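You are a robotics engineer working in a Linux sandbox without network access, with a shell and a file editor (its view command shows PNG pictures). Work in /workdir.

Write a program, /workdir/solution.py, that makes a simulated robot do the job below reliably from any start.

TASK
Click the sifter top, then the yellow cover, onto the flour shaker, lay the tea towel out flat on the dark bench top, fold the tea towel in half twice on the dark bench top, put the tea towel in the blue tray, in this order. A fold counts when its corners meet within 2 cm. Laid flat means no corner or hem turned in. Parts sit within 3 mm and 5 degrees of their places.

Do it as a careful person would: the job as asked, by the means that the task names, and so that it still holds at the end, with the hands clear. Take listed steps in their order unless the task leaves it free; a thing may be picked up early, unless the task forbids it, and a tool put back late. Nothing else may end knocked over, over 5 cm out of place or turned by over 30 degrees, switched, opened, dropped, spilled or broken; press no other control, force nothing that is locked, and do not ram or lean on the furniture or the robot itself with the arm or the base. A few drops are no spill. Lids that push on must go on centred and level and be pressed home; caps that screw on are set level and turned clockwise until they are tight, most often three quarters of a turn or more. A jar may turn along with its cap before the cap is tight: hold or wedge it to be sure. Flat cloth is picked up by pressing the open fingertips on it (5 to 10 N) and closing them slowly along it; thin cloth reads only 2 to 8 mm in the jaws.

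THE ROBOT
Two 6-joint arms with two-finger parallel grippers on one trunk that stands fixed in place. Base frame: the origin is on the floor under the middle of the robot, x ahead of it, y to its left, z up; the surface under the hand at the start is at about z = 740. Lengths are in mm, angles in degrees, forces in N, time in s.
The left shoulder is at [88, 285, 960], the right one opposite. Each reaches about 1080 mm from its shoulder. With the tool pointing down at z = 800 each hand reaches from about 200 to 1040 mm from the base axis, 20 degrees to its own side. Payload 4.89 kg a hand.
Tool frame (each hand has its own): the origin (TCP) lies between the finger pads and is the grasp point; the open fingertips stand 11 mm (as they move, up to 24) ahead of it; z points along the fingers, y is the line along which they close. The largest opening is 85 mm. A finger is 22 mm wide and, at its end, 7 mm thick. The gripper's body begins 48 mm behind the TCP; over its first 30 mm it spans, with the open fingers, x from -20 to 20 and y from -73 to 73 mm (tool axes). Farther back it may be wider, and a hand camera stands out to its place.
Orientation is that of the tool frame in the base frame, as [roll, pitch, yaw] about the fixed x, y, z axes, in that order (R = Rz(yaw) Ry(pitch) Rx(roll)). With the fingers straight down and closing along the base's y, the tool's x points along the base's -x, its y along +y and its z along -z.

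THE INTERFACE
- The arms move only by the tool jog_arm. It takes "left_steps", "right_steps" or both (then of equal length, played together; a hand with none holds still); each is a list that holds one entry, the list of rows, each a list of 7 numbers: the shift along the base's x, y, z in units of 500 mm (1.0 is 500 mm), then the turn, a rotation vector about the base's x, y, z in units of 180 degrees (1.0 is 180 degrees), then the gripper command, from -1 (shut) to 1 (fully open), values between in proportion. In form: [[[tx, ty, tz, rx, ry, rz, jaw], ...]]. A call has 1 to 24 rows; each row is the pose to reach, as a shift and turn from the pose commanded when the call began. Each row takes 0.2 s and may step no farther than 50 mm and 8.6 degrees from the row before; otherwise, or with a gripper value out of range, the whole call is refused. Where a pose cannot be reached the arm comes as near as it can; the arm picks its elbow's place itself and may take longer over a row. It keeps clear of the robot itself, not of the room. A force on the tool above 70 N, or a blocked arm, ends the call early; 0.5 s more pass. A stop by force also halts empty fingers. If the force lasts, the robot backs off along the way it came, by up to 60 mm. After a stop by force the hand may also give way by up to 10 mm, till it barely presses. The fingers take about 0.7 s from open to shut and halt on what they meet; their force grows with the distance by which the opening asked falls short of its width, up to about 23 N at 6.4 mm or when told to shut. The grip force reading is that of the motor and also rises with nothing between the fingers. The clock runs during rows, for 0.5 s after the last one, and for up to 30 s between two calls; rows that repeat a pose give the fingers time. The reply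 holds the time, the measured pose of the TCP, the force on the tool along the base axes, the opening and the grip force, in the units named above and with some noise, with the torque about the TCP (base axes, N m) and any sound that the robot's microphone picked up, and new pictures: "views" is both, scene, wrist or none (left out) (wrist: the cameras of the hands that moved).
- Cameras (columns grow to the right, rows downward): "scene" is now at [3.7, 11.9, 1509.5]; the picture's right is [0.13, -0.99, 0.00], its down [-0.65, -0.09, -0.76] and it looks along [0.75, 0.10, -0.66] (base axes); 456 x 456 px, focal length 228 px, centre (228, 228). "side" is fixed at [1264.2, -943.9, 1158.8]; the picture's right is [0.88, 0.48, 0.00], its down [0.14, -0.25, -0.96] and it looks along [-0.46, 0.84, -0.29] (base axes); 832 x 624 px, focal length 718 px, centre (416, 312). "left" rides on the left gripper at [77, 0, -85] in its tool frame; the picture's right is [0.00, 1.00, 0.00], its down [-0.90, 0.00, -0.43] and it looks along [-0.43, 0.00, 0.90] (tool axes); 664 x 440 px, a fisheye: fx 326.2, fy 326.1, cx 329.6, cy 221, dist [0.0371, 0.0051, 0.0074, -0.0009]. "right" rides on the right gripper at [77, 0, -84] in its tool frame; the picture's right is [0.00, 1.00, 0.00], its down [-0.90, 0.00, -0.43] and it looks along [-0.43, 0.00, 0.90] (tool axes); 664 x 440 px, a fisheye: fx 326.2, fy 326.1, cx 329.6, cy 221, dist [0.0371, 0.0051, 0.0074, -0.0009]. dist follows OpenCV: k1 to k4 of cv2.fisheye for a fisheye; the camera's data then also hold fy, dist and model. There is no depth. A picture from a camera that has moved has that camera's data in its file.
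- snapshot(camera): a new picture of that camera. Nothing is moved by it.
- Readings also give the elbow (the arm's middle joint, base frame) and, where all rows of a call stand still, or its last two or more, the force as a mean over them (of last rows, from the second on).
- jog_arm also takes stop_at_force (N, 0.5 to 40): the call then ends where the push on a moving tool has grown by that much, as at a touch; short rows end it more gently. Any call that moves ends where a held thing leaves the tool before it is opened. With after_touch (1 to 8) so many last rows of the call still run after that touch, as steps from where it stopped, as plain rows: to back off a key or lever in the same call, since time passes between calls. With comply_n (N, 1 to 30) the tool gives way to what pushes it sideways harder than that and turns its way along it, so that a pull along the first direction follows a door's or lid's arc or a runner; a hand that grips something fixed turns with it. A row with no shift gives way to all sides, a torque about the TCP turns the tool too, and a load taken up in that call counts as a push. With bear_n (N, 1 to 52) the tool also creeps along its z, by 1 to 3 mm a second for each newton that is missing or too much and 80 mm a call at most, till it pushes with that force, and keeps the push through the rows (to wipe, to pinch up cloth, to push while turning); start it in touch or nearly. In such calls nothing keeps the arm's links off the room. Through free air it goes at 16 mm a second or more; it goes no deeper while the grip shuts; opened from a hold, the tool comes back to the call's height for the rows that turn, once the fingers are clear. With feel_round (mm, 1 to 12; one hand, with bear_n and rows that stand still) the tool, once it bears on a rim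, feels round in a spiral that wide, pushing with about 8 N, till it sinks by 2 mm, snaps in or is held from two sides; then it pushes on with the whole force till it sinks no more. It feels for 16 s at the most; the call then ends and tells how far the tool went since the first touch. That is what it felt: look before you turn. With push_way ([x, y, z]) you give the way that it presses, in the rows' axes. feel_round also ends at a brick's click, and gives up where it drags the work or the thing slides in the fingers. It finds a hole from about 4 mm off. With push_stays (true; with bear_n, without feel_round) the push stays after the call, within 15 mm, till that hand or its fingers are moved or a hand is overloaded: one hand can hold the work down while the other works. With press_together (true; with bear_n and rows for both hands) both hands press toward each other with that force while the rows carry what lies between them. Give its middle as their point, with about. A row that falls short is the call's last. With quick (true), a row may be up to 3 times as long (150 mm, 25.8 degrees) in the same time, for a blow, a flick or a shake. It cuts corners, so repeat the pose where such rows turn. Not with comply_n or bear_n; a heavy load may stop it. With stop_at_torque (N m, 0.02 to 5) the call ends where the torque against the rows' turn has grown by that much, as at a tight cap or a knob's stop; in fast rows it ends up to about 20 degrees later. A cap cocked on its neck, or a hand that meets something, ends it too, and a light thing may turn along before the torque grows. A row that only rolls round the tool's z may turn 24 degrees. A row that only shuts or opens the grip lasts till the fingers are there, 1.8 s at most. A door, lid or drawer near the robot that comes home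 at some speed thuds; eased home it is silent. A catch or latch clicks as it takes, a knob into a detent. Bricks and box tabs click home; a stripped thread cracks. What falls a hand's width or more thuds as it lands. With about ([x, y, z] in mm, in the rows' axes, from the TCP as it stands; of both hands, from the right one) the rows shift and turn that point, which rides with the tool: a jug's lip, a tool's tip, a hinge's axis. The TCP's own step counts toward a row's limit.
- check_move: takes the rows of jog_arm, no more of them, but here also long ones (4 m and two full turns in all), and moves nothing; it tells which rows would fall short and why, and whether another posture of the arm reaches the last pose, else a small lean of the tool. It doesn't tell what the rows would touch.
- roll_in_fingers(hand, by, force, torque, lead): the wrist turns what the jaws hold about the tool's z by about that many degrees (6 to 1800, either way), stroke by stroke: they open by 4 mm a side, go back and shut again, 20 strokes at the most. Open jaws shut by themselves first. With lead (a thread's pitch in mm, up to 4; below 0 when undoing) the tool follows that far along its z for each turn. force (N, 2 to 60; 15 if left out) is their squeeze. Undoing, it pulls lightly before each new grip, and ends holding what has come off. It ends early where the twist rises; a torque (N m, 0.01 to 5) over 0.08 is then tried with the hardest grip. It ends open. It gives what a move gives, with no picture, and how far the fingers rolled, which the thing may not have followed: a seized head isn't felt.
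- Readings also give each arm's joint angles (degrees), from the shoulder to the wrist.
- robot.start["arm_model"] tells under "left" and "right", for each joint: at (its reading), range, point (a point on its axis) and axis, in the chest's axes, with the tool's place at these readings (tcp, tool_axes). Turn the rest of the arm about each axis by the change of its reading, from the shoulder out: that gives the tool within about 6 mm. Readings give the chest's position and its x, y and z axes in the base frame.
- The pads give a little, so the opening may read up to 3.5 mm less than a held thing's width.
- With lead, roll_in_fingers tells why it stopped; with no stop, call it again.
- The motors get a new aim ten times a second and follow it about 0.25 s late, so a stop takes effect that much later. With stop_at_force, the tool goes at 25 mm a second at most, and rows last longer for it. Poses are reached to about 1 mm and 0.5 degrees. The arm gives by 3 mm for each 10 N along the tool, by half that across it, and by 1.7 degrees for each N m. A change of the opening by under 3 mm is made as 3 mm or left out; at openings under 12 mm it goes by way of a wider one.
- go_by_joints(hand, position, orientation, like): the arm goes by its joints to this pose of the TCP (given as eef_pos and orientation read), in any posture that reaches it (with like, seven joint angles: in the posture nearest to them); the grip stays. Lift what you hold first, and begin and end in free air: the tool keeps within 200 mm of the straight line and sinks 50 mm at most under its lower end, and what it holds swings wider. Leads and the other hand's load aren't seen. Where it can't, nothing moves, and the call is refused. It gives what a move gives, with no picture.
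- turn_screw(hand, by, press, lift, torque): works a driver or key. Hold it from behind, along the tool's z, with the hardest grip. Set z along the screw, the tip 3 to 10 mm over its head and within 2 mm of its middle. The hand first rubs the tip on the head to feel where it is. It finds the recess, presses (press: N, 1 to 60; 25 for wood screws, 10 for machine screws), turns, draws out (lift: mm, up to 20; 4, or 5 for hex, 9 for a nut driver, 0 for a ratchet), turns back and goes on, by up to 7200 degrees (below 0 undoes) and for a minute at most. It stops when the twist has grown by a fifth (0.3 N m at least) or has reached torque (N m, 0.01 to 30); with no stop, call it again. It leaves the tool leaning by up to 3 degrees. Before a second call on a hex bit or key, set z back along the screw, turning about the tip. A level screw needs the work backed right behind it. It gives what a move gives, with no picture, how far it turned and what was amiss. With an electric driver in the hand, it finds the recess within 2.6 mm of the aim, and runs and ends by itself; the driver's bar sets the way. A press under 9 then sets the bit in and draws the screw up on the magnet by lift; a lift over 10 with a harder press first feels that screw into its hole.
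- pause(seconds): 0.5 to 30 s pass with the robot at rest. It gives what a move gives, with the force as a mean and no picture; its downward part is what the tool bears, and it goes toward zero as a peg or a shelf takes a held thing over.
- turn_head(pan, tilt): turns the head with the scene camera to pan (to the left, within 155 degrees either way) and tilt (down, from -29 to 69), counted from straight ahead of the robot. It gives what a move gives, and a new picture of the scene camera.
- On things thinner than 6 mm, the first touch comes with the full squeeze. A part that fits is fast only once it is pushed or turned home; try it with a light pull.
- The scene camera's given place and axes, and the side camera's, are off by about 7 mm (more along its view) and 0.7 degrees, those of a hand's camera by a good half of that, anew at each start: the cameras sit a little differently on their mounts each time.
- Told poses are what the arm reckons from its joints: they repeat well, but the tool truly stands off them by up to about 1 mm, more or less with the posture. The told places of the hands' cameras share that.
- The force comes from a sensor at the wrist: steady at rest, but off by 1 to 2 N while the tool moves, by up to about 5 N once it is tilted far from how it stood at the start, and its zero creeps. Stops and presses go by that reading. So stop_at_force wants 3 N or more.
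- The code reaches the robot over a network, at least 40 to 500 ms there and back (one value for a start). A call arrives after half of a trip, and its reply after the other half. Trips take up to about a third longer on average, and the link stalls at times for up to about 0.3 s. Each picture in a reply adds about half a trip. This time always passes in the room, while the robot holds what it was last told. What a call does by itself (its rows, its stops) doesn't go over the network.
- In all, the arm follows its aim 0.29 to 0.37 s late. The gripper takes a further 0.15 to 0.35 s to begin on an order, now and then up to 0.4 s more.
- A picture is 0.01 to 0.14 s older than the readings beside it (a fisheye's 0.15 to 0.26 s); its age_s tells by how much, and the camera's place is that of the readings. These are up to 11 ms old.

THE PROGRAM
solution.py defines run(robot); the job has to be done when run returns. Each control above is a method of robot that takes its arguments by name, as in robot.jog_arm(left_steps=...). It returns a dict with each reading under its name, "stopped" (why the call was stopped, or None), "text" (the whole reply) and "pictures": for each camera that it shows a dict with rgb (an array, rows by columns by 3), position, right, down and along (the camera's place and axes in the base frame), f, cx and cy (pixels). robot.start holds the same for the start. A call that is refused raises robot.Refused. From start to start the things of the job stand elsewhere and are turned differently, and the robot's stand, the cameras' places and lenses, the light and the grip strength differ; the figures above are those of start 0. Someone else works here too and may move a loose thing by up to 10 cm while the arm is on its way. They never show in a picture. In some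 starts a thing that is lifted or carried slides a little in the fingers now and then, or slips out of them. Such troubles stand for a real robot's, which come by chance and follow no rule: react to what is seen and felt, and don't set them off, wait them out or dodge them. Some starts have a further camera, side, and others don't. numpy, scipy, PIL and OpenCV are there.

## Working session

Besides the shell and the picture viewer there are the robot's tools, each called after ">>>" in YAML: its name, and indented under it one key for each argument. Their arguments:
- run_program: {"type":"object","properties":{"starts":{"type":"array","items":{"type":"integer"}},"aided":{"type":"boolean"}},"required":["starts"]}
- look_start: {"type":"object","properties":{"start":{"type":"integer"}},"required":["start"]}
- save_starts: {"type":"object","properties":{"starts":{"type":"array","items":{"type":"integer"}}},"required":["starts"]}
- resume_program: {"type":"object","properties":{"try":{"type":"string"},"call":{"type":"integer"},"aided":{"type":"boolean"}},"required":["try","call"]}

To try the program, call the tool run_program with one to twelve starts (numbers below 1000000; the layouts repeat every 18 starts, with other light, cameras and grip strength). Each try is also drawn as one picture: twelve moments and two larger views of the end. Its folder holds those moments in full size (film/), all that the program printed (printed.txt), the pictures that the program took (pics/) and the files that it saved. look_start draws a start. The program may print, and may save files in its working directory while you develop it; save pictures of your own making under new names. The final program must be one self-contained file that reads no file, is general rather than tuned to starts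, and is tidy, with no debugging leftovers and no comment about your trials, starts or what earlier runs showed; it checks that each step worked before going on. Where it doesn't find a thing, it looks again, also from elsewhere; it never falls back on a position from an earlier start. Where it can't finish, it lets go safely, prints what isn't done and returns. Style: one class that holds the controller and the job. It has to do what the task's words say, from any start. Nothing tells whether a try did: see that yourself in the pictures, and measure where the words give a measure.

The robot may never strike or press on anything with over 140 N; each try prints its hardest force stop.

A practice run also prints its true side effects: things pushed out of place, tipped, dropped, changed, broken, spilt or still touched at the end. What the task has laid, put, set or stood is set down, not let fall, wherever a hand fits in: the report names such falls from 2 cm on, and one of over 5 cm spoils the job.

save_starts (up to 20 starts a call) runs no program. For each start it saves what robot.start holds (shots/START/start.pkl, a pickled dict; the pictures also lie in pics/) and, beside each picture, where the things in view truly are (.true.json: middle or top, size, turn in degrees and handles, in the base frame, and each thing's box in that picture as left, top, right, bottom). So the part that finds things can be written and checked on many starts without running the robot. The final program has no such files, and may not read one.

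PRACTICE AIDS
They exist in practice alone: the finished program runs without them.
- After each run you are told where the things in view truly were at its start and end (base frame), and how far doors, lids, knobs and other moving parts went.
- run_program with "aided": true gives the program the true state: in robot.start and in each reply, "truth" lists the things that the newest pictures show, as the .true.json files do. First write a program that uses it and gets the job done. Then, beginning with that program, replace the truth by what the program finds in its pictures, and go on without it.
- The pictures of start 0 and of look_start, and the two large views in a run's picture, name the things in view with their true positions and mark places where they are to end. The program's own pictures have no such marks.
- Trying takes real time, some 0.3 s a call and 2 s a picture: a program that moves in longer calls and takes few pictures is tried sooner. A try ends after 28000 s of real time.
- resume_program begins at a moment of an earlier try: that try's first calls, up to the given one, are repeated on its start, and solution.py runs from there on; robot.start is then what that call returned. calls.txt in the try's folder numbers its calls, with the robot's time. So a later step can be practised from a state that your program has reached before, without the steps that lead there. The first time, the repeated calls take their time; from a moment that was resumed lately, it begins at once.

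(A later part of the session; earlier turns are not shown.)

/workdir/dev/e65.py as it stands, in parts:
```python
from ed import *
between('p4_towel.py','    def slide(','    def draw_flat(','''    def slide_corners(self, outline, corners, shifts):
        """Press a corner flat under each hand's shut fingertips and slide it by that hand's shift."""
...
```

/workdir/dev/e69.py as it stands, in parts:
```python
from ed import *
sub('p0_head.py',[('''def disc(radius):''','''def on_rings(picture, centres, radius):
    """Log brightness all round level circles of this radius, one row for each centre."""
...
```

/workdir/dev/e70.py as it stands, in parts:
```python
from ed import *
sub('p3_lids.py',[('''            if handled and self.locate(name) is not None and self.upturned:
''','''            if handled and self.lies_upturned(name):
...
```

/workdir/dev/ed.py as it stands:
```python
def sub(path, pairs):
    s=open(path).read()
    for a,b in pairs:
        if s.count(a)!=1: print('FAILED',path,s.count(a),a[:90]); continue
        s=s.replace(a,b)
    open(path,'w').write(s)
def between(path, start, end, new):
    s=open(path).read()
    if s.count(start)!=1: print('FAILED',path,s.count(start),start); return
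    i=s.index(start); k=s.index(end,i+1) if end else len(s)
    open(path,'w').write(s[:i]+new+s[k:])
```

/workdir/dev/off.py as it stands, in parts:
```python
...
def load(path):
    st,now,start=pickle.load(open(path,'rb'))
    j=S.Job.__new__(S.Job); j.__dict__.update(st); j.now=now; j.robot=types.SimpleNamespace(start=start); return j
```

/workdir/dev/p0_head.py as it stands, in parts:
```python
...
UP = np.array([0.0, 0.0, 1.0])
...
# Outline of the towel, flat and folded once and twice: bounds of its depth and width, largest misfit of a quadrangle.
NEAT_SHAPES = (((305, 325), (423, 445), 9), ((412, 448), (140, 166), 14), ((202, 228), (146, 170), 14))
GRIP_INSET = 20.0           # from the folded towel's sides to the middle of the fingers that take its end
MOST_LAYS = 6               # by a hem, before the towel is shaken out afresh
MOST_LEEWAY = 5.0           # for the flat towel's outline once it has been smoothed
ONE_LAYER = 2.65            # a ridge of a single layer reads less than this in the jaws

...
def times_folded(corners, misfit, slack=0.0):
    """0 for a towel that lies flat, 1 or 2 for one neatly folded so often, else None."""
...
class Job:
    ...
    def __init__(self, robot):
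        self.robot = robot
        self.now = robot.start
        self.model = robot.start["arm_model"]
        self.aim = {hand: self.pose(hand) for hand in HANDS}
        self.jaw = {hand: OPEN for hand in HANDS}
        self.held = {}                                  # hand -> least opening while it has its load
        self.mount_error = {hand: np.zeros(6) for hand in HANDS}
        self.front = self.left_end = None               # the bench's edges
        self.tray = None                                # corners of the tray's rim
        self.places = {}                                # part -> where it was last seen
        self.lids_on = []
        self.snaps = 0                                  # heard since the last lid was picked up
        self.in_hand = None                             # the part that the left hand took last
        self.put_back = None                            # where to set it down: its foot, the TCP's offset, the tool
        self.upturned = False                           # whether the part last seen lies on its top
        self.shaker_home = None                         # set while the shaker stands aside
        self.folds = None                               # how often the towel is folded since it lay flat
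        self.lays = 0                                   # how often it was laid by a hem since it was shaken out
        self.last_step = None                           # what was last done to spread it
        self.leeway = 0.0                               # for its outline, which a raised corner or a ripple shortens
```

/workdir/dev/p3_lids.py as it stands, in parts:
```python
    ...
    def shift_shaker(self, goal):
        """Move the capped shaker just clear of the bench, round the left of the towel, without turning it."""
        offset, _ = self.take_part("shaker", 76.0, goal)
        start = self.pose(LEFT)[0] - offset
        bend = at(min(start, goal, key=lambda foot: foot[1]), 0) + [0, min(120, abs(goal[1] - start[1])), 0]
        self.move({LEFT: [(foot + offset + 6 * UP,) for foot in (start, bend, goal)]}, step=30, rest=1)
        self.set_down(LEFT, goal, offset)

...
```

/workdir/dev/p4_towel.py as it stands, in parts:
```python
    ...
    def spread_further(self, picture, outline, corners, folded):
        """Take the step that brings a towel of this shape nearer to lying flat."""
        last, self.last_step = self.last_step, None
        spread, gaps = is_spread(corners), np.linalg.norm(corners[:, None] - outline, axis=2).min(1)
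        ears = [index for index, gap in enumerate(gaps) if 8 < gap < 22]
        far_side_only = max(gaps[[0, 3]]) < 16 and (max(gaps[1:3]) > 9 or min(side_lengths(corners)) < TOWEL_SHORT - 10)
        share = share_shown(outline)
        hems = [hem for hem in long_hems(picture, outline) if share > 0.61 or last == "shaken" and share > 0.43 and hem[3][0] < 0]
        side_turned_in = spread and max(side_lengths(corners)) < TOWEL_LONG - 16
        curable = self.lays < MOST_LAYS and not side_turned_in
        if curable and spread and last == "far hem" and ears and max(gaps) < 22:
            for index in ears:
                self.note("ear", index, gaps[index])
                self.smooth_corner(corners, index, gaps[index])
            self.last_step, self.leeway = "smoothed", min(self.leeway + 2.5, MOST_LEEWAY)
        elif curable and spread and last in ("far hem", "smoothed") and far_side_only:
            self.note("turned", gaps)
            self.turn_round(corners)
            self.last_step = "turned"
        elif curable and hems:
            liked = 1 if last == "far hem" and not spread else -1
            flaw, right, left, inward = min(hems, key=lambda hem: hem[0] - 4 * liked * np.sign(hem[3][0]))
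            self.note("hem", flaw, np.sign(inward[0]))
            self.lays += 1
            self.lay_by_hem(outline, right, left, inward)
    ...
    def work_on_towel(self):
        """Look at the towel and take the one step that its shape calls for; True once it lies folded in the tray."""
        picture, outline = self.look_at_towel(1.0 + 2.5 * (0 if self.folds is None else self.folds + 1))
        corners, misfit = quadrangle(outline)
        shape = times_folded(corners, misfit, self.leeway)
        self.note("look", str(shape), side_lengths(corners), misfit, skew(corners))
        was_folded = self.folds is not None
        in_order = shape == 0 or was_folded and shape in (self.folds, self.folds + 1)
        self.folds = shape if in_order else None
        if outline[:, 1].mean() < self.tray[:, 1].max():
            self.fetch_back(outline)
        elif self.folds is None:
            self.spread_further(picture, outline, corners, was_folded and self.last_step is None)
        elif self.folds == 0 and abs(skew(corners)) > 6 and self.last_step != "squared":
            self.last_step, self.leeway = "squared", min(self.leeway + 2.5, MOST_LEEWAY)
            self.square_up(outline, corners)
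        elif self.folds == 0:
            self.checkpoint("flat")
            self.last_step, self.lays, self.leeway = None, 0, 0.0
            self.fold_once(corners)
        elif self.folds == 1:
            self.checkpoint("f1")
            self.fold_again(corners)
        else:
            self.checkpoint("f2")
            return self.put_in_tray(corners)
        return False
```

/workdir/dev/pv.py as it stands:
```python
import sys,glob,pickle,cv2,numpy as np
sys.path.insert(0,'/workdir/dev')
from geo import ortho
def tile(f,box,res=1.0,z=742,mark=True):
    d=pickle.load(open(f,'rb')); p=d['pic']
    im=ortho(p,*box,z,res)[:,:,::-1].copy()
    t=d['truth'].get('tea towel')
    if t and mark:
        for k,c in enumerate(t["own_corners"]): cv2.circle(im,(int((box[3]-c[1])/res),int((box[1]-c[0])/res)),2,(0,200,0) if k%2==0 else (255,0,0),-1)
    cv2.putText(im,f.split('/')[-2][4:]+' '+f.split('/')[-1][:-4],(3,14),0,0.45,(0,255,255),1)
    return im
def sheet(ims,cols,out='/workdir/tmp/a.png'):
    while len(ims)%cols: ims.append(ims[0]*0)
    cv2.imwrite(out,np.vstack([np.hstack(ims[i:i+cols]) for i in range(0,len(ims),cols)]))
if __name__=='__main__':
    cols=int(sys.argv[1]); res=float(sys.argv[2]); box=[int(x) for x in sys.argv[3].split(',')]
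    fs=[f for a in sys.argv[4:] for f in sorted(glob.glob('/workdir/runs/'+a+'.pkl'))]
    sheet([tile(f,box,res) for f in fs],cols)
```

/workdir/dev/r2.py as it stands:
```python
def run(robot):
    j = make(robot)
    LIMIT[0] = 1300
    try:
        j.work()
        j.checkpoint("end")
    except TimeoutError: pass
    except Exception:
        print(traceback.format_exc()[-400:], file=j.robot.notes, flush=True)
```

```bash
cd /workdir/dev; cp p4_towel.py p4_069.bak; cp p0_head.py p0_069.bak; cat > e71.py <<'EOF'
from ed import *
sub('p0_head.py',[('(423, 445), 9)','(423, 445), 8)'),
('''MOST_LEEWAY = 5.0           # for the flat towel's outline once it has been smoothed
''','''LEEWAY = 3.0                # for the flat towel's outline once fingertips have worked on its corners
TOUCH_UPS = ("smoothed near", "smoothed far", "turned")
'''),
('''        self.leeway = 0.0                               # for its outline, which a raised corner or a ripple shortens
''','')])
sub('p3_lids.py',[('''(foot + offset + 6 * UP,) for foot in (start, bend, goal)]}, step=30''','''(foot + offset + 16 * UP,) for foot in (start, bend, goal)]}, step=20''')])
sub('p4_towel.py',[('(max(gaps[1:3]) > 9 or','(max(gaps[1:3]) > 8 or'),
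('''            self.last_step, self.leeway = "smoothed", min(self.leeway + 2.5, MOST_LEEWAY)
        elif curable and spread and last in ("far hem", "smoothed") and far_side_only:
''','''            self.last_step = "smoothed far" if {1, 2} & set(ears) else "smoothed near"
        elif curable and spread and (last == "smoothed far" or last == "far hem" and far_side_only):
'''),
('''        shape = times_folded(corners, misfit, self.leeway)
''','''        shape = times_folded(corners, misfit, LEEWAY if self.last_step in (*TOUCH_UPS, "squared") else 0)
'''),
('''        was_folded = self.folds is not None
        in_order = shape == 0 or was_folded and shape in (self.folds, self.folds + 1)
''','''        # A creased corner that was only pressed flat curls up again in the fold, so the towel is laid once more.
        may_curl = self.last_step in TOUCH_UPS and self.lays < MOST_LAYS - 1
        was_folded = self.folds is not None
        in_order = shape == 0 and not may_curl or was_folded and shape in (self.folds, self.folds + 1)
'''),
('''            self.last_step, self.leeway = "squared", min(self.leeway + 2.5, MOST_LEEWAY)
''','''            self.last_step = "squared"
'''),
('''            self.last_step, self.lays, self.leeway = None, 0, 0.0
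''','''            self.last_step, self.lays = None, 0
''')])
EOF
PYTHONPATH=. python3 e71.py; grep -n -i leeway p*.py; sed -n '/def spread_further/,$p' p4_towel.py
```

```text
p0_head.py:34:LEEWAY = 3.0                # for the flat towel's outline once fingertips have worked on its corners
p4_towel.py:423:        shape = times_folded(corners, misfit, LEEWAY if self.last_step in (*TOUCH_UPS, "squared") else 0)
    def spread_further(self, picture, outline, corners, folded):
        """Take the step that brings a towel of this shape nearer to lying flat."""
        last, self.last_step = self.last_step, None
        spread, gaps = is_spread(corners), np.linalg.norm(corners[:, None] - outline, axis=2).min(1)
        ears = [index for index, gap in enumerate(gaps) if 8 < gap < 22]
        far_side_only = max(gaps[[0, 3]]) < 16 and (max(gaps[1:3]) > 8 or min(side_lengths(corners)) < TOWEL_SHORT - 10)
        share = share_shown(outline)
        hems = [hem for hem in long_hems(picture, outline) if share > 0.61 or last == "shaken" and share > 0.43 and hem[3][0] < 0]
        side_turned_in = spread and max(side_lengths(corners)) < TOWEL_LONG - 16
        curable = self.lays < MOST_LAYS and not side_turned_in
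        if curable and spread and last == "far hem" and ears and max(gaps) < 22:
            for index in ears:
                self.note("ear", index, gaps[index])
                self.smooth_corner(corners, index, gaps[index])
            self.last_step = "smoothed far" if {1, 2} & set(ears) else "smoothed near"
        elif curable and spread and (last == "smoothed far" or last == "far hem" and far_side_only):
            self.note("turned", gaps)
            self.turn_round(corners)
            self.last_step = "turned"
        elif curable and hems:
            liked = 1 if last == "far hem" and not spread else -1
            flaw, right, left, inward = min(hems, key=lambda hem: hem[0] - 4 * liked * np.sign(hem[3][0]))
            self.note("hem", flaw, np.sign(inward[0]))
            self.lays += 1
            self.lay_by_hem(outline, right, left, inward)
            self.last_step = "near hem" if inward[0] > 0 else "far hem"
        else:
            self.lays = 0
            self.shake_out(outline, folded)
            self.last_step = "shaken"

    def work_on_towel(self):
        """Look at the towel and take the one step that its shape calls for; True once it lies folded in the tray."""
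        picture, outline = self.look_at_towel(1.0 + 2.5 * (0 if self.folds is None else self.folds + 1))
        corners, misfit = quadrangle(outline)
        shape = times_folded(corners, misfit, LEEWAY if self.last_step in (*TOUCH_UPS, "squared") else 0)
        self.note("look", str(shape), side_lengths(corners), misfit, skew(corners))
        # A creased corner that was only pressed flat curls up again in the fold, so the towel is laid once more.
        may_curl = self.last_step in TOUCH_UPS and self.lays < MOST_LAYS - 1
        was_folded = self.folds is not None
        in_order = shape == 0 and not may_curl or was_folded and shape in (self.folds, self.folds + 1)
        self.folds = shape if in_order else None
        if outline[:, 1].mean() < self.tray[:, 1].max():
            self.fetch_back(outline)
        elif self.folds is None:
            self.spread_further(picture, outline, corners, was_folded and self.last_step is None)
        elif self.folds == 0 and abs(skew(corners)) > 6 and self.last_step != "squared":
            self.last_step = "squared"
            self.square_up(outline, corners)
        elif self.folds == 0:
            self.checkpoint("flat")
            self.last_step, self.lays = None, 0
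            self.fold_once(corners)
        elif self.folds == 1:
            self.checkpoint("f1")
            self.fold_again(corners)
        else:
            self.checkpoint("f2")
            return self.put_in_tray(corners)
        return False
```

```bash
cd /workdir; grep -H -E '^look #[0-9]+ t[0-9]+ 1 ' runs/0[5-6]*/notes.txt | sed -e 's/runs\///; s/\/notes.txt:look//; s/| open.*gaps//' | cut -c1-90 | awk '{print $1,$5,$6,$7,$8,$9}' | column -c 200
```

```text
bash: column: command not found
```

```bash
cd /workdir; grep -H -E '^look #[0-9]+ t[0-9]+ 1 ' runs/0[5-6]*/notes.txt | sed -e 's/runs\///; s/\/notes.txt:look//; s/| open.*gaps//' | cut -c1-90 | awk '{print $1,$5,$6,$7,$8,$9}'
```

```text
050_start0 [436,154,433,157] 8 [9, 9, 426,
051_start0 [153,427,159,440] 10 [8,4,2,10] [6, 10,
052_start0 [153,426,159,440] 10 [9,4,2,10] [5, 11,
053_start0 [154,427,157,440] 9 [9,4,3,8] [5, 11,
054_start0 [155,431,159,439] 8 1 [5, 9,
056_start0 [156,433,157,435] 5 -1 [3, 5,
057_start0 [439,151,436,158] 13 -11 [10, 10,
058_start0 [435,154,435,158] 8 -10 [3, 7,
059_start0 [436,155,435,157] 7 -9 [3, 8,
060_start37 [435,156,426,156] 7 -9 [3, 11,
060_start39 [444,151,430,159] 13 10 [6, 8,
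060_start41 [433,157,428,153] 8 -2 [2, 7,
060_start42 [436,153,428,155] 7 5 [5, 7,
060_start47 [441,154,429,156] 6 8 [1, 11,
067_start44 [430,148,436,153] 13 -12 [2, 10,
067_start54 [437,154,426,157] 8 -6 [6, 16,
067_start57 [434,156,433,156] 6 -5 [4, 19,
067_start58 [444,152,433,158] 10 11 [2, 7,
067_start59 [432,156,429,157] 7 3 [3, 10,
067_start60 [446,150,433,158] 13 -9 [8, 13,
067_start62 [441,156,427,156] 8 10 [3, 6,
067_start63 [429,158,432,157] 9 15 [17, 18,
069_start100 [443,155,432,157] 11 -1  
069_start101 [437,156,434,158] 11 2  
069_start102 [435,155,429,158] 5 3  
069_start103 [436,152,430,156] 13 2  
069_start104 [436,151,433,156] 7 3  
069_start105 [438,154,428,157] 9 11  
069_start106 [438,152,432,157] 9 -1  
069_start107 [436,156,433,156] 9 -2  
069_start108 [439,154,431,157] 7 -2  
069_start109 [442,156,438,158] 8 -12  
069_start110 [436,153,428,159] 6 -3  
069_start111 [435,154,431,158] 3 -1  
```

```bash
cd /workdir/dev; sed -i 's/LIMIT\[0\] = 1300/LIMIT[0] = 850/' r2.py; ./mk.sh p0_head.py p1_motion.py p2_vision.py p3_lids.py p4_towel.py p5_job.py devwrap.py r2.py; python3 fake.py 2>&1 | grep -v put_in_tray | head
```

```text
ok
013_start0 -70.0
True
013_start2 -0.08497923242452998
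  short right [883.  30. 870.] ['smooth_corner']
True
```

>>> run_program:
  starts: [103,105,107,108,112,113,114,115,116,117,118,119]
  aided: true

```text
start 103: the program ran to its end; ended at 853 s after 393 calls; force stops 0; side effects: none; picture: runs/070_start103/film.png
truly, at the start (base frame, mm): flour shaker middle [899.0, 462.0, 784.0], turned 29.0 degrees; sifter top middle [710.0, 516.0, 751.0], turned -3.0 degrees; shaker cover middle [823.0, 612.0, 747.0], turned -24.0 degrees; tea towel middle [829.0, 247.0, 761.0], its own corners [[829.0, 364.0, 741.0], [812.0, 261.0, 741.0], [906.0, 131.0, 741.0], [835.0, 216.0, 780.0]], 18% lying open; dark bench top top [885.0, 150.0, 740.0], turned -90.0 degrees; linen tray top [780.0, -195.0, 744.0], turned -90.0 degrees; blue tray middle [780.0, -195.0, 755.0], turned -90.0 degrees
truly, at the end (base frame, mm): flour shaker middle [901.0, 461.0, 784.0], turned 29.0 degrees; sifter top middle [901.0, 461.0, 831.0], turned -3.0 degrees; shaker cover middle [901.0, 461.0, 841.0], turned -24.0 degrees; tea towel middle [771.0, -197.0, 748.0], its own corners [[663.0, -272.0, 745.0], [668.0, -273.0, 747.0], [667.0, -271.0, 753.0], [676.0, -272.0, 756.0]], 26% lying open; dark bench top top [885.0, 150.0, 740.0], turned -90.0 degrees; linen tray top [780.0, -195.0, 744.0], turned -90.0 degrees; blue tray middle [780.0, -195.0, 755.0], turned -90.0 degrees
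Trying again: the jaws caught no cloth
Done.

start 105: the program ran to its end; ended at 724 s after 380 calls; force stops 0; side effects: none; picture: runs/070_start105/film.png
truly, at the start (base frame, mm): flour shaker middle [708.0, 328.0, 784.0], turned -50.0 degrees; sifter top middle [734.0, 460.0, 751.0], turned 171.0 degrees; shaker cover middle [735.0, 608.0, 747.0], turned -6.0 degrees; tea towel middle [830.0, 205.0, 761.0], its own corners [[818.0, 327.0, 741.0], [769.0, 244.0, 741.0], [903.0, 84.0, 754.0], [822.0, 116.0, 776.0]], 19% lying open; dark bench top top [885.0, 200.0, 740.0], turned -90.0 degrees; linen tray top [780.0, -145.0, 744.0], turned -90.0 degrees; blue tray middle [780.0, -145.0, 755.0], turned -90.0 degrees
truly, at the end (base frame, mm): flour shaker middle [709.0, 325.0, 784.0], turned -49.0 degrees; sifter top middle [709.0, 325.0, 831.0], turned 178.0 degrees; shaker cover middle [709.0, 325.0, 841.0], turned -7.0 degrees; tea towel middle [774.0, -151.0, 748.0], its own corners [[669.0, -226.0, 745.0], [668.0, -223.0, 746.0], [670.0, -222.0, 750.0], [672.0, -226.0, 754.0]], 27% lying open; dark bench top top [885.0, 200.0, 740.0], turned -90.0 degrees; linen tray top [780.0, -145.0, 744.0], turned -90.0 degrees; blue tray middle [780.0, -145.0, 755.0], turned -90.0 degrees
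Trying again: the left hand lost its load
Trying again: the left hand lost its load
Trying again: the right hand lost its load
Trying again: the jaws caught no cloth
Done.

start 107: the program ran to its end; ended at 1003 s after 463 calls; force stops 0; side effects: none; picture: runs/070_start107/film.png
truly, at the start (base frame, mm): flour shaker middle [752.0, 362.0, 784.0], turned -174.0 degrees; sifter top middle [653.0, 409.0, 751.0], turned 110.0 degrees; shaker cover middle [672.0, 506.0, 747.0], turned -134.0 degrees; tea towel middle [859.0, 151.0, 762.0], its own corners [[792.0, 249.0, 741.0], [802.0, 155.0, 741.0], [988.0, 105.0, 741.0], [855.0, 83.0, 762.0]], 18% lying open; dark bench top top [885.0, 100.0, 740.0], turned -90.0 degrees; linen tray top [780.0, -245.0, 744.0], turned -90.0 degrees
truly, at the end (base frame, mm): flour shaker middle [754.0, 363.0, 784.0], turned -168.0 degrees; sifter top middle [754.0, 363.0, 831.0], turned 117.0 degrees; shaker cover middle [754.0, 363.0, 841.0], turned -117.0 degrees; tea towel middle [775.0, -250.0, 748.0], its own corners [[671.0, -325.0, 745.0], [669.0, -323.0, 746.0], [669.0, -316.0, 748.0], [672.0, -323.0, 756.0]], 26% lying open; dark bench top top [885.0, 100.0, 740.0], turned -90.0 degrees; linen tray top [780.0, -245.0, 744.0], turned -90.0 degrees; blue tray middle [780.0, -245.0, 755.0], turned -90.0 degrees
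Trying again: the left hand lost its load
While letting go: stopped in row 1 (left hand): the held thing left the tool; the commanded pose is now the measured one
Done.

start 108: the program ran to its end; ended at 556 s after 233 calls; force stops 0; side effects: none; picture: runs/070_start108/film.png
truly, at the start (base frame, mm): flour shaker middle [653.0, 537.0, 784.0], turned -114.0 degrees; sifter top middle [682.0, 343.0, 751.0], turned 150.0 degrees; shaker cover middle [765.0, 600.0, 747.0], turned 11.0 degrees; tea towel middle [860.0, 106.0, 760.0], its own corners [[804.0, 230.0, 741.0], [800.0, 121.0, 741.0], [970.0, 1.0, 741.0], [823.0, 46.0, 773.0]], 20% lying open; dark bench top top [885.0, 100.0, 740.0], turned -90.0 degrees; linen tray top [780.0, -245.0, 744.0], turned -90.0 degrees; blue tray middle [780.0, -245.0, 755.0], turned -90.0 degrees
truly, at the end (base frame, mm): flour shaker middle [654.0, 536.0, 784.0], turned -114.0 degrees; sifter top middle [654.0, 536.0, 831.0], turned 146.0 degrees; shaker cover middle [654.0, 536.0, 841.0], turned 11.0 degrees; tea towel middle [773.0, -248.0, 748.0], its own corners [[665.0, -324.0, 745.0], [667.0, -324.0, 747.0], [668.0, -319.0, 748.0], [673.0, -322.0, 752.0]], 27% lying open; dark bench top top [885.0, 100.0, 740.0], turned -90.0 degrees; linen tray top [780.0, -245.0, 744.0], turned -90.0 degrees; blue tray middle [780.0, -245.0, 755.0], turned -90.0 degrees
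Done.

start 112: the program ran to its end; ended at 397 s after 182 calls; force stops 0; side effects: none; picture: runs/070_start112/film.png
truly, at the start (base frame, mm): flour shaker middle [917.0, 555.0, 784.0], turned 132.0 degrees; sifter top middle [867.0, 379.0, 751.0], turned 164.0 degrees; shaker cover middle [649.0, 433.0, 747.0], turned -78.0 degrees; tea towel middle [885.0, 186.0, 762.0], its own corners [[887.0, 308.0, 741.0], [835.0, 232.0, 741.0], [954.0, 75.0, 741.0], [844.0, 107.0, 768.0]], 17% lying open; dark bench top top [885.0, 150.0, 740.0], turned -90.0 degrees; linen tray top [780.0, -195.0, 744.0], turned -90.0 degrees; blue tray middle [780.0, -195.0, 755.0], turned -90.0 degrees
truly, at the end (base frame, mm): flour shaker middle [918.0, 555.0, 784.0], turned 132.0 degrees; sifter top middle [918.0, 556.0, 832.0], turned 168.0 degrees; shaker cover middle [918.0, 556.0, 842.0], turned -79.0 degrees; tea towel middle [777.0, -196.0, 748.0], its own corners [[672.0, -272.0, 751.0], [675.0, -272.0, 747.0], [674.0, -270.0, 746.0], [675.0, -273.0, 745.0]], 25% lying open; dark bench top top [885.0, 150.0, 740.0], turned -90.0 degrees; linen tray top [780.0, -195.0, 744.0], turned -90.0 degrees; blue tray middle [780.0, -195.0, 755.0], turned -90.0 degrees
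Done.

start 113: the program ran to its end; ended at 534 s after 240 calls; force stops 0; side effects: none; picture: runs/070_start113/film.png
truly, at the start (base frame, mm): flour shaker middle [767.0, 394.0, 784.0], turned -124.0 degrees; sifter top middle [719.0, 564.0, 751.0], turned -1.0 degrees; shaker cover middle [632.0, 406.0, 747.0], turned -40.0 degrees; tea towel middle [910.0, 91.0, 760.0], its own corners [[813.0, 184.0, 741.0], [838.0, 86.0, 741.0], [1047.0, 33.0, 741.0], [901.0, 28.0, 750.0]], 20% lying open; dark bench top top [885.0, 100.0, 740.0], turned -90.0 degrees; linen tray top [780.0, -245.0, 744.0], turned -90.0 degrees; blue tray middle [780.0, -245.0, 755.0], turned -90.0 degrees
truly, at the end (base frame, mm): flour shaker middle [768.0, 393.0, 784.0], turned -124.0 degrees; sifter top middle [768.0, 393.0, 831.0], turned 4.0 degrees; shaker cover middle [768.0, 393.0, 841.0], turned -39.0 degrees; tea towel middle [774.0, -247.0, 749.0], its own corners [[660.0, -312.0, 747.0], [669.0, -323.0, 745.0], [669.0, -324.0, 750.0], [671.0, -320.0, 749.0]], 26% lying open; dark bench top top [885.0, 100.0, 740.0], turned -90.0 degrees; linen tray top [780.0, -245.0, 744.0], turned -90.0 degrees; blue tray middle [780.0, -245.0, 755.0], turned -90.0 degrees
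Done.

start 114: the program ran to its end; ended at 489 s after 233 calls; force stops 0; side effects: none; picture: runs/070_start114/film.png
truly, at the start (base frame, mm): flour shaker middle [741.0, 393.0, 784.0], turned 171.0 degrees; sifter top middle [726.0, 623.0, 751.0], turned -108.0 degrees; shaker cover middle [849.0, 520.0, 747.0], turned 50.0 degrees; tea towel middle [906.0, 264.0, 761.0], its own corners [[845.0, 385.0, 741.0], [844.0, 277.0, 741.0], [1022.0, 196.0, 741.0], [878.0, 199.0, 760.0]], 19% lying open; dark bench top top [885.0, 200.0, 740.0], turned -90.0 degrees; linen tray top [780.0, -145.0, 744.0], turned -90.0 degrees
truly, at the end (base frame, mm): flour shaker middle [743.0, 393.0, 784.0], turned 171.0 degrees; sifter top middle [743.0, 393.0, 831.0], turned -108.0 degrees; shaker cover middle [743.0, 393.0, 841.0], turned 50.0 degrees; tea towel middle [772.0, -148.0, 748.0], its own corners [[668.0, -227.0, 745.0], [670.0, -225.0, 747.0], [669.0, -222.0, 753.0], [675.0, -227.0, 755.0]], 26% lying open; dark bench top top [885.0, 200.0, 740.0], turned -90.0 degrees; linen tray top [780.0, -145.0, 744.0], turned -90.0 degrees; blue tray middle [780.0, -145.0, 755.0], turned -90.0 degrees
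Done.

start 115: the program ran to its end; ended at 416 s after 207 calls; force stops 0; side effects: none; picture: runs/070_start115/film.png
truly, at the start (base frame, mm): flour shaker middle [921.0, 410.0, 784.0], turned 164.0 degrees; sifter top middle [775.0, 505.0, 751.0], turned 6.0 degrees; shaker cover middle [672.0, 404.0, 747.0], turned -39.0 degrees; tea towel middle [890.0, 153.0, 762.0], its own corners [[881.0, 279.0, 743.0], [835.0, 191.0, 741.0], [973.0, 38.0, 759.0], [909.0, 105.0, 749.0]], 20% lying open; dark bench top top [885.0, 100.0, 740.0], turned -90.0 degrees; linen tray top [780.0, -245.0, 744.0], turned -90.0 degrees; blue tray middle [780.0, -245.0, 755.0], turned -90.0 degrees
truly, at the end (base frame, mm): flour shaker middle [921.0, 409.0, 784.0], turned 167.0 degrees; sifter top middle [921.0, 409.0, 831.0], turned 11.0 degrees; shaker cover middle [921.0, 409.0, 841.0], turned -38.0 degrees; tea towel middle [774.0, -247.0, 748.0], its own corners [[673.0, -324.0, 749.0], [688.0, -307.0, 748.0], [665.0, -320.0, 746.0], [670.0, -322.0, 745.0]], 27% lying open; dark bench top top [885.0, 100.0, 740.0], turned -90.0 degrees; linen tray top [780.0, -245.0, 744.0], turned -90.0 degrees; blue tray middle [780.0, -245.0, 755.0], turned -90.0 degrees
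Done.

start 116: the program ran to its end; ended at 736 s after 358 calls; force stops 0; side effects: none; picture: runs/070_start116/film.png
truly, at the start (base frame, mm): flour shaker middle [740.0, 505.0, 784.0], turned -53.0 degrees; sifter top middle [847.0, 653.0, 751.0], turned -52.0 degrees; shaker cover middle [726.0, 636.0, 747.0], turned -70.0 degrees; tea towel middle [880.0, 198.0, 762.0], its own corners [[869.0, 319.0, 741.0], [824.0, 225.0, 741.0], [948.0, 86.0, 741.0], [873.0, 159.0, 779.0]], 19% lying open; dark bench top top [885.0, 200.0, 740.0], turned -90.0 degrees; linen tray top [780.0, -145.0, 744.0], turned -90.0 degrees; blue tray middle [780.0, -145.0, 755.0], turned -90.0 degrees
truly, at the end (base frame, mm): flour shaker middle [741.0, 505.0, 784.0], turned -54.0 degrees; sifter top middle [741.0, 505.0, 831.0], turned -54.0 degrees; shaker cover middle [741.0, 505.0, 841.0], turned -71.0 degrees; tea towel middle [775.0, -152.0, 748.0], its own corners [[668.0, -220.0, 749.0], [672.0, -223.0, 749.0], [666.0, -221.0, 745.0], [664.0, -218.0, 746.0]], 26% lying open; dark bench top top [885.0, 200.0, 740.0], turned -90.0 degrees; linen tray top [780.0, -146.0, 744.0], turned -90.0 degrees; blue tray middle [780.0, -146.0, 755.0], turned -90.0 degrees
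Done.

start 117: the program ran to its end; ended at 751 s after 335 calls; force stops 0; side effects: none; picture: runs/070_start117/film.png
truly, at the start (base frame, mm): flour shaker middle [853.0, 474.0, 784.0], turned 178.0 degrees; sifter top middle [680.0, 530.0, 751.0], turned -69.0 degrees; shaker cover middle [701.0, 247.0, 747.0], turned 78.0 degrees; tea towel middle [860.0, 67.0, 761.0], its own corners [[828.0, 194.0, 741.0], [804.0, 98.0, 741.0], [955.0, -36.0, 754.0], [839.0, 29.0, 776.0]], 18% lying open; linen tray top [780.0, -245.0, 744.0], turned -90.0 degrees; blue tray middle [780.0, -245.0, 755.0], turned -90.0 degrees
truly, at the end (base frame, mm): flour shaker middle [855.0, 474.0, 784.0], turned 178.0 degrees; sifter top middle [855.0, 474.0, 832.0], turned -69.0 degrees; shaker cover middle [855.0, 474.0, 842.0], turned 79.0 degrees; tea towel middle [774.0, -248.0, 748.0], its own corners [[672.0, -322.0, 751.0], [671.0, -325.0, 752.0], [667.0, -322.0, 745.0], [666.0, -318.0, 746.0]], 27% lying open; dark bench top top [885.0, 100.0, 740.0], turned -90.0 degrees; linen tray top [780.0, -245.0, 744.0], turned -90.0 degrees; blue tray middle [780.0, -245.0, 755.0], turned -90.0 degrees
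Trying again: the left hand lost its load
Trying again: stopped in row 5 (left hand): the held thing left the tool; the commanded pose is now the measured one
Done.

start 118: the program ran to its end; ended at 906 s after 381 calls; force stops 0; side effects: none; picture: runs/070_start118/film.png
truly, at the start (base frame, mm): flour shaker middle [792.0, 510.0, 784.0], turned 47.0 degrees; sifter top middle [760.0, 381.0, 751.0], turned 56.0 degrees; shaker cover middle [764.0, 614.0, 747.0], turned 111.0 degrees; tea towel middle [884.0, 168.0, 760.0], its own corners [[858.0, 278.0, 741.0], [831.0, 192.0, 741.0], [988.0, 59.0, 741.0], [870.0, 111.0, 766.0]], 18% lying open; dark bench top top [885.0, 100.0, 740.0], turned -90.0 degrees; linen tray top [780.0, -245.0, 744.0], turned -90.0 degrees; blue tray middle [780.0, -245.0, 755.0], turned -90.0 degrees
truly, at the end (base frame, mm): flour shaker middle [792.0, 511.0, 784.0], turned 48.0 degrees; sifter top middle [792.0, 511.0, 831.0], turned 56.0 degrees; shaker cover middle [792.0, 511.0, 841.0], turned 109.0 degrees; tea towel middle [773.0, -250.0, 748.0], its own corners [[667.0, -324.0, 745.0], [667.0, -322.0, 747.0], [668.0, -322.0, 750.0], [673.0, -326.0, 753.0]], 27% lying open; dark bench top top [885.0, 100.0, 740.0], turned -90.0 degrees; linen tray top [780.0, -245.0, 744.0], turned -90.0 degrees; blue tray middle [780.0, -245.0, 755.0], turned -90.0 degrees
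Trying again: the left hand lost its load
Trying again: the jaws caught no cloth
Done.

start 119: the program ran to its end; ended at 571 s after 228 calls; force stops 0; side effects: none; picture: runs/070_start119/film.png
truly, at the start (base frame, mm): flour shaker middle [860.0, 530.0, 784.0], turned 53.0 degrees; sifter top middle [685.0, 526.0, 751.0], turned -173.0 degrees; shaker cover middle [678.0, 420.0, 747.0], turned 94.0 degrees; tea towel middle [888.0, 132.0, 760.0], its own corners [[820.0, 231.0, 741.0], [828.0, 141.0, 741.0], [1026.0, 92.0, 741.0], [907.0, 60.0, 770.0]], 19% lying open; dark bench top top [885.0, 150.0, 740.0], turned -90.0 degrees; linen tray top [780.0, -195.0, 744.0], turned -90.0 degrees; blue tray middle [780.0, -195.0, 755.0], turned -90.0 degrees
truly, at the end (base frame, mm): flour shaker middle [862.0, 534.0, 784.0], turned 53.0 degrees; sifter top middle [862.0, 534.0, 831.0], turned -172.0 degrees; shaker cover middle [862.0, 534.0, 841.0], turned 94.0 degrees; tea towel middle [775.0, -196.0, 748.0], its own corners [[672.0, -275.0, 748.0], [679.0, -277.0, 750.0], [671.0, -275.0, 745.0], [673.0, -277.0, 747.0]], 26% lying open; dark bench top top [885.0, 150.0, 740.0], turned -90.0 degrees; linen tray top [780.0, -195.0, 744.0], turned -90.0 degrees; blue tray middle [780.0, -195.0, 755.0], turned -90.0 degrees
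Done.
```

```bash
cd /workdir/dev; python3 nn.py 070
```

```text
103: L#59(.18) T#70:366 !the jaws caught no cloth#78 L#83(.39) T#94:406 T#108:374 str147,taut,393 L#127(.43) T#138:385 T#152:371 slack !again#158 slack str146,taut,348 L#180(.30) T#191:446 str66,taut,475 L#210(.53) hem7,-1 slack str36,taut,354 laid#235:319 L#238(.62) hem5,-1 slack laid#257:436 L#266(.87) ear2,9 L#276(.87) TURN#276:[2,2,5,4] L#291(.86) hem2,-1 laid#309:435 L0#318(1 [313,435,314,436] 7 4 h11 [315 435 309 429]) L1#334(.50 [438,157,437,154] 12 10 h18 g[7,11,426,433,436,443]) L2#359(.26 [215,158,210,155] 3 1 h23 g[5,6,7,8,8,13]) TRAY#378(.26 [216,161,211,158] 5 h32 g[5,6,9,9,12,17]) END t=852 r3090
105: !the left hand lost its load#19 !the left hand lost its load#41 !the right hand lost its load#67 L#165(.19) slack T#177:410 T#191:449 !the jaws caught no cloth#196 L#201(.63) T#212:445 str69,taut,471 L#231(.48) hem7,-1 laid#249:406 L#258(.97 [312,421,311,430] 9 8 h16 [292 429 309 425]) ear3,9 L0#268(.97 [313,423,309,429] 7 10 h16 [294 427 309 425]) hem4,-1 slack laid#287:435 L0#296(.99 [311,430,313,436] 7 9 h12 [305 436 308 425]) L0#305(1 [308,431,309,431] 5 -5 h9 [309 434 312 431]) L1#321(.49 [440,154,427,156] 8 -1 h18 g[6,18,415,415,432,432]) L2#346(.26 [216,158,216,158] 4 -1 h14 g[3,3,5,7,8,10]) TRAY#365(.27 [216,161,214,160] 6 h19 g[3,4,6,6,9,9]) END t=724 r2155
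107: L#67(.18) T#78:381 T#92:413 str109,taut,428 L#111(.47) hem11,-1 slack str65,taut,275 laid#132:449 L#142(.39) T#153:431 T#167:458 str53,taut,471 L#186(.47) hem8,-1 str29,taut,306 laid#206:225 L#209(.54) T#220:448 slack str62,taut,469 L#240(.41) T#251:456 slack !again#257 str58,-,485 L#277(.53) hem8,-1 str50,taut,357 laid#297:437 L#306(.98 [310,432,312,429] 11 10 h19 [299 405 303 425]) ear1,11 ear2,11 L0#323(.98 [310,430,311,429] 10 10 h13 [298 413 299 424]) TURN#323:[2,10,6,8] L#338(.96 [301,433,306,432] 6 13 h16 [311 431 290 428]) hem3,-1 laid#356:435 L0#365(1 [312,433,313,437] 6 7 h10 [310 436 308 425]) L0#374(.99 [312,432,308,433] 3 -3 h9 [310 436 312 433]) L1#390(.51 [435,154,433,157] 6 9 h15 g[1,12,432,432,433,433]) L2#415(.26 [217,157,214,156] 4 -2 h16 g[1,6,7,10,10,11]) TRAY#434(.26 [217,162,214,164] 4 h19 g[3,7,9,10,11,11]) !the left hand lost its load#443 END t=1003 r3977
108: L#59(.20) T#70:466 slack str50,taut,475 L#90(.56) hem8,-1 str62,taut,307 laid#110:368 L#113(.76) hem8,1 str24,-,382 L#131(.92 [297,431,291,422] 14 14 h29 [254 423 296 416]) hem6,-1 laid#149:438 L0#158(1 [313,435,316,439] 4 6 h8 [316 437 315 430]) L1#174(.51 [444,156,433,156] 8 6 h16 g[2,7,433,435,439,441]) L2#199(.26 [217,159,211,156] 2 -2 h15 g[2,4,5,6,7,9]) TRAY#218(.27 [216,158,215,161] 6 h20 g[2,5,6,7,8,10]) END t=556 r1789
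112: L#49(.17) T#60:427 T#74:416 str97,taut,428 L#93(.63) hem6,-1 laid#111:433 L0#120(1 [317,437,314,434] 4 1 h8 [314 437 313 430]) L1#136(.50 [436,154,429,158] 9 5 h23 g[4,4,434,437,438,441]) slack L2#162(.26 [217,158,218,156] 4 0 h19 g[1,4,5,5,6,9]) TRAY#181(.25 [219,156,213,158] 6 h21 g[2,2,3,5,5,6]) END t=397 r1493
113: L#70(.20) T#81:443 str70,taut,447 L#100(.46) hem7,-1 laid#118:381 L#121(.74) hem4,1 L#138(.93 [297,435,292,420] 15 -6 h29 [297 432 253 428]) hem2,-1 laid#156:435 L0#165(1 [314,434,316,434] 5 -5 h8 [314 429 316 438]) L1#181(.51 [445,153,426,158] 8 7 h24 g[8,13,430,434,438,442]) L2#206(.26 [215,159,217,157] 5 1 h26 g[3,5,7,10,11,12]) TRAY#225(.26 [224,160,211,159] 10 h27 g[4,5,5,13,14,15]) END t=533 r1738
114: L#59(.19) T#70:446 str69,taut,465 L#89(.56) hem10,-1 str45,taut,329 laid#109:367 L#112(.66) hem5,1 str25,taut,368 L#131(.85) hem2,-1 laid#149:436 L0#158(1 [317,435,314,437] 4 3 h8 [311 437 315 431]) L1#174(.50 [442,153,434,156] 10 4 h15 g[6,8,432,436,437,441]) L2#199(.26 [218,160,210,155] 4 1 h16 g[4,7,8,9,9,11]) TRAY#218(.26 [216,158,214,161] 5 h20 g[3,6,8,9,9,12]) END t=488 r1853
115: L#59(.20) T#70:438 T#84:457 str56,taut,469 L#103(.52) hem9,-1 str10,-,374 laid#122:437 L0#131(1 [313,433,315,438] 6 -3 h15 [307 430 313 424]) slack L1#148(.51 [438,151,434,160] 10 -1 h18 g[10,26,411,421,430,440]) L2#173(.26 [218,162,215,158] 5 -3 h19 g[3,5,6,22,24,24]) TRAY#192(.27 [219,160,215,157] 5 h23 g[5,5,9,22,23,26]) END t=416 r1382
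116: L#59(.19) slack T#71:417 T#85:457 str63,taut,462 L#104(.42) T#115:482 !again#120 slack str30,-,485 L#141(.57) hem4,-1 slack laid#160:429 L#169(.98 [313,429,312,437] 17 6 h15 [310 391 298 429]) ear2,17 L#179(.97 [313,429,310,437] 15 7 h15 [310 390 297 430]) TURN#179:[2,5,15,10] L#194(.94 [288,437,311,428] 16 13 h16 [307 395 273 429]) hem3,-1 laid#212:433 L#221(1 [312,435,314,434] 13 7 h12 [311 434 303 427]) ear1,13 L0#231(1 [312,435,315,434] 11 8 h10 [311 434 305 427]) TURN#231:[3,11,6,2] L#246(.94 [313,434,281,437] 9 14 h17 [304 435 272 431]) hem3,-1 laid#264:436 L0#273(1 [313,430,314,440] 6 7 h8 [311 427 308 436]) L0#282(1 [313,432,310,434] 4 -3 h8 [313 432 311 435]) L1#298(.51 [440,158,433,154] 6 1 h13 g[3,4,434,435,436,437]) L2#323(.26 [216,159,218,159] 4 -3 h15 g[2,3,3,4,4,7]) slack TRAY#343(.26 [216,159,214,156] 3 h18 g[3,4,5,5,7,9]) END t=736 r2542
117: L#59(.18) slack T#71:397 !the left hand lost its load#82 L#87(.32) T#98:435 T#112:429 str76,taut,465 L#131(.50) T#142:486 str28,-,485 L#160(.56) hem7,-1 str22,-,366 laid#179:433 L#188(1 [312,434,315,434] 14 7 h14 [311 437 299 413]) ear1,14 L#198(1 [311,433,315,433] 14 7 h14 [311 438 297 413]) TURN#198:[2,14,3,3] L0#213(.98 [305,433,310,436] 4 13 h9 [305 436 309 428]) hem1,-1 !stopped in row 5 (left hand): the held thing l#217 L#222(.97 [310,429,306,438] 9 12 h14 [298 431 299 431]) hem5,-1 str36,taut,358 laid#242:437 L0#251(.99 [310,431,313,438] 6 10 h8 [315 425 312 434]) L0#260(.99 [306,433,309,434] 5 -3 h8 [315 434 311 432]) L1#276(.51 [437,157,430,154] 5 -11 h13 g[4,5,434,435,436,437]) L2#301(.26 [217,159,217,163] 3 -1 h16 g[3,4,6,7,8,9]) TRAY#320(.27 [216,159,216,156] 4 h19 g[3,4,7,8,8,10]) END t=751 r2460
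118: !the left hand lost its load#15 L#89(.18) T#100:376 T#114:383 str131,taut,358 L#133(.46) T#144:443 !the jaws caught no cloth#149 L#154(.44) slack T#166:375 T#180:374 str141,taut,383 L#199(.52) hem5,-1 str27,-,386 laid#218:439 L#227(.99 [315,422,315,442] 8 5 h16 [290 410 313 438]) hem3,-1 laid#245:441 L#254(1 [315,425,317,442] 14 7 h17 [293 407 315 438]) ear1,14 L#264(1 [316,426,315,440] 13 6 h15 [293 409 315 438]) TURN#264:[6,13,5,1] L#279(.94 [301,440,291,437] 6 0 h21 [283 426 299 438]) hem4,-1 laid#297:439 L0#306(1 [318,436,314,439] 5 0 h8 [309 435 314 431]) L1#322(.51 [444,153,434,160] 11 12 h14 g[5,5,434,434,436,436]) L2#347(.27 [214,157,212,159] 4 1 h16 g[1,5,5,6,8,9]) TRAY#366(.27 [216,161,212,158] 4 h21 g[2,3,5,7,9,10]) END t=905 r2893
119: L#49(.19) T#60:391 !again#68 T#81:441 str76,taut,462 L#100(.49) hem8,-1 str47,taut,336 laid#120:395 L#123(.73) hem4,1 L#140(.88) hem3,-1 laid#158:436 L0#167(1 [316,436,315,437] 5 5 h11 [314 429 313 437]) L1#183(.49 [438,156,428,155] 6 -2 h14 g[3,6,435,435,438,438]) L2#208(.26 [222,161,216,158] 4 0 h15 g[3,4,5,6,7,8]) TRAY#227(.26 [218,155,215,158] 6 h21 g[2,3,3,6,7,9]) END t=570 r2079
```

```bash
cd /workdir/dev; python3 - <<'EOF'
import pickle,glob,numpy as np
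for n in (103,122,131,148,173):
    D=pickle.load(open(glob.glob('../runs/070_start115/%03d_*.pkl'%n)[0],'rb')); print(n,np.array(D['truth']['tea towel']['own_corners'],int).tolist())
EOF
python3 pv.py 2 0.9 570,1060,-100,420 '070_start115/122*' '070_start115/131*' '070_start115/148*' '070_start115/103*'
```

```text
103 [[617, -30, 753], [789, 128, 741], [634, 456, 741], [827, 294, 741]]
122 [[957, -65, 741], [710, -59, 754], [705, 370, 741], [1010, 341, 741]]
131 [[918, -68, 742], [611, -64, 755], [607, 366, 741], [920, 356, 741]]
148 [[586, 76, 742], [605, 95, 741], [1026, 75, 741], [1016, 71, 743]]
173 [[603, -30, 744], [620, -12, 744], [599, -25, 742], [604, -28, 741]]
```

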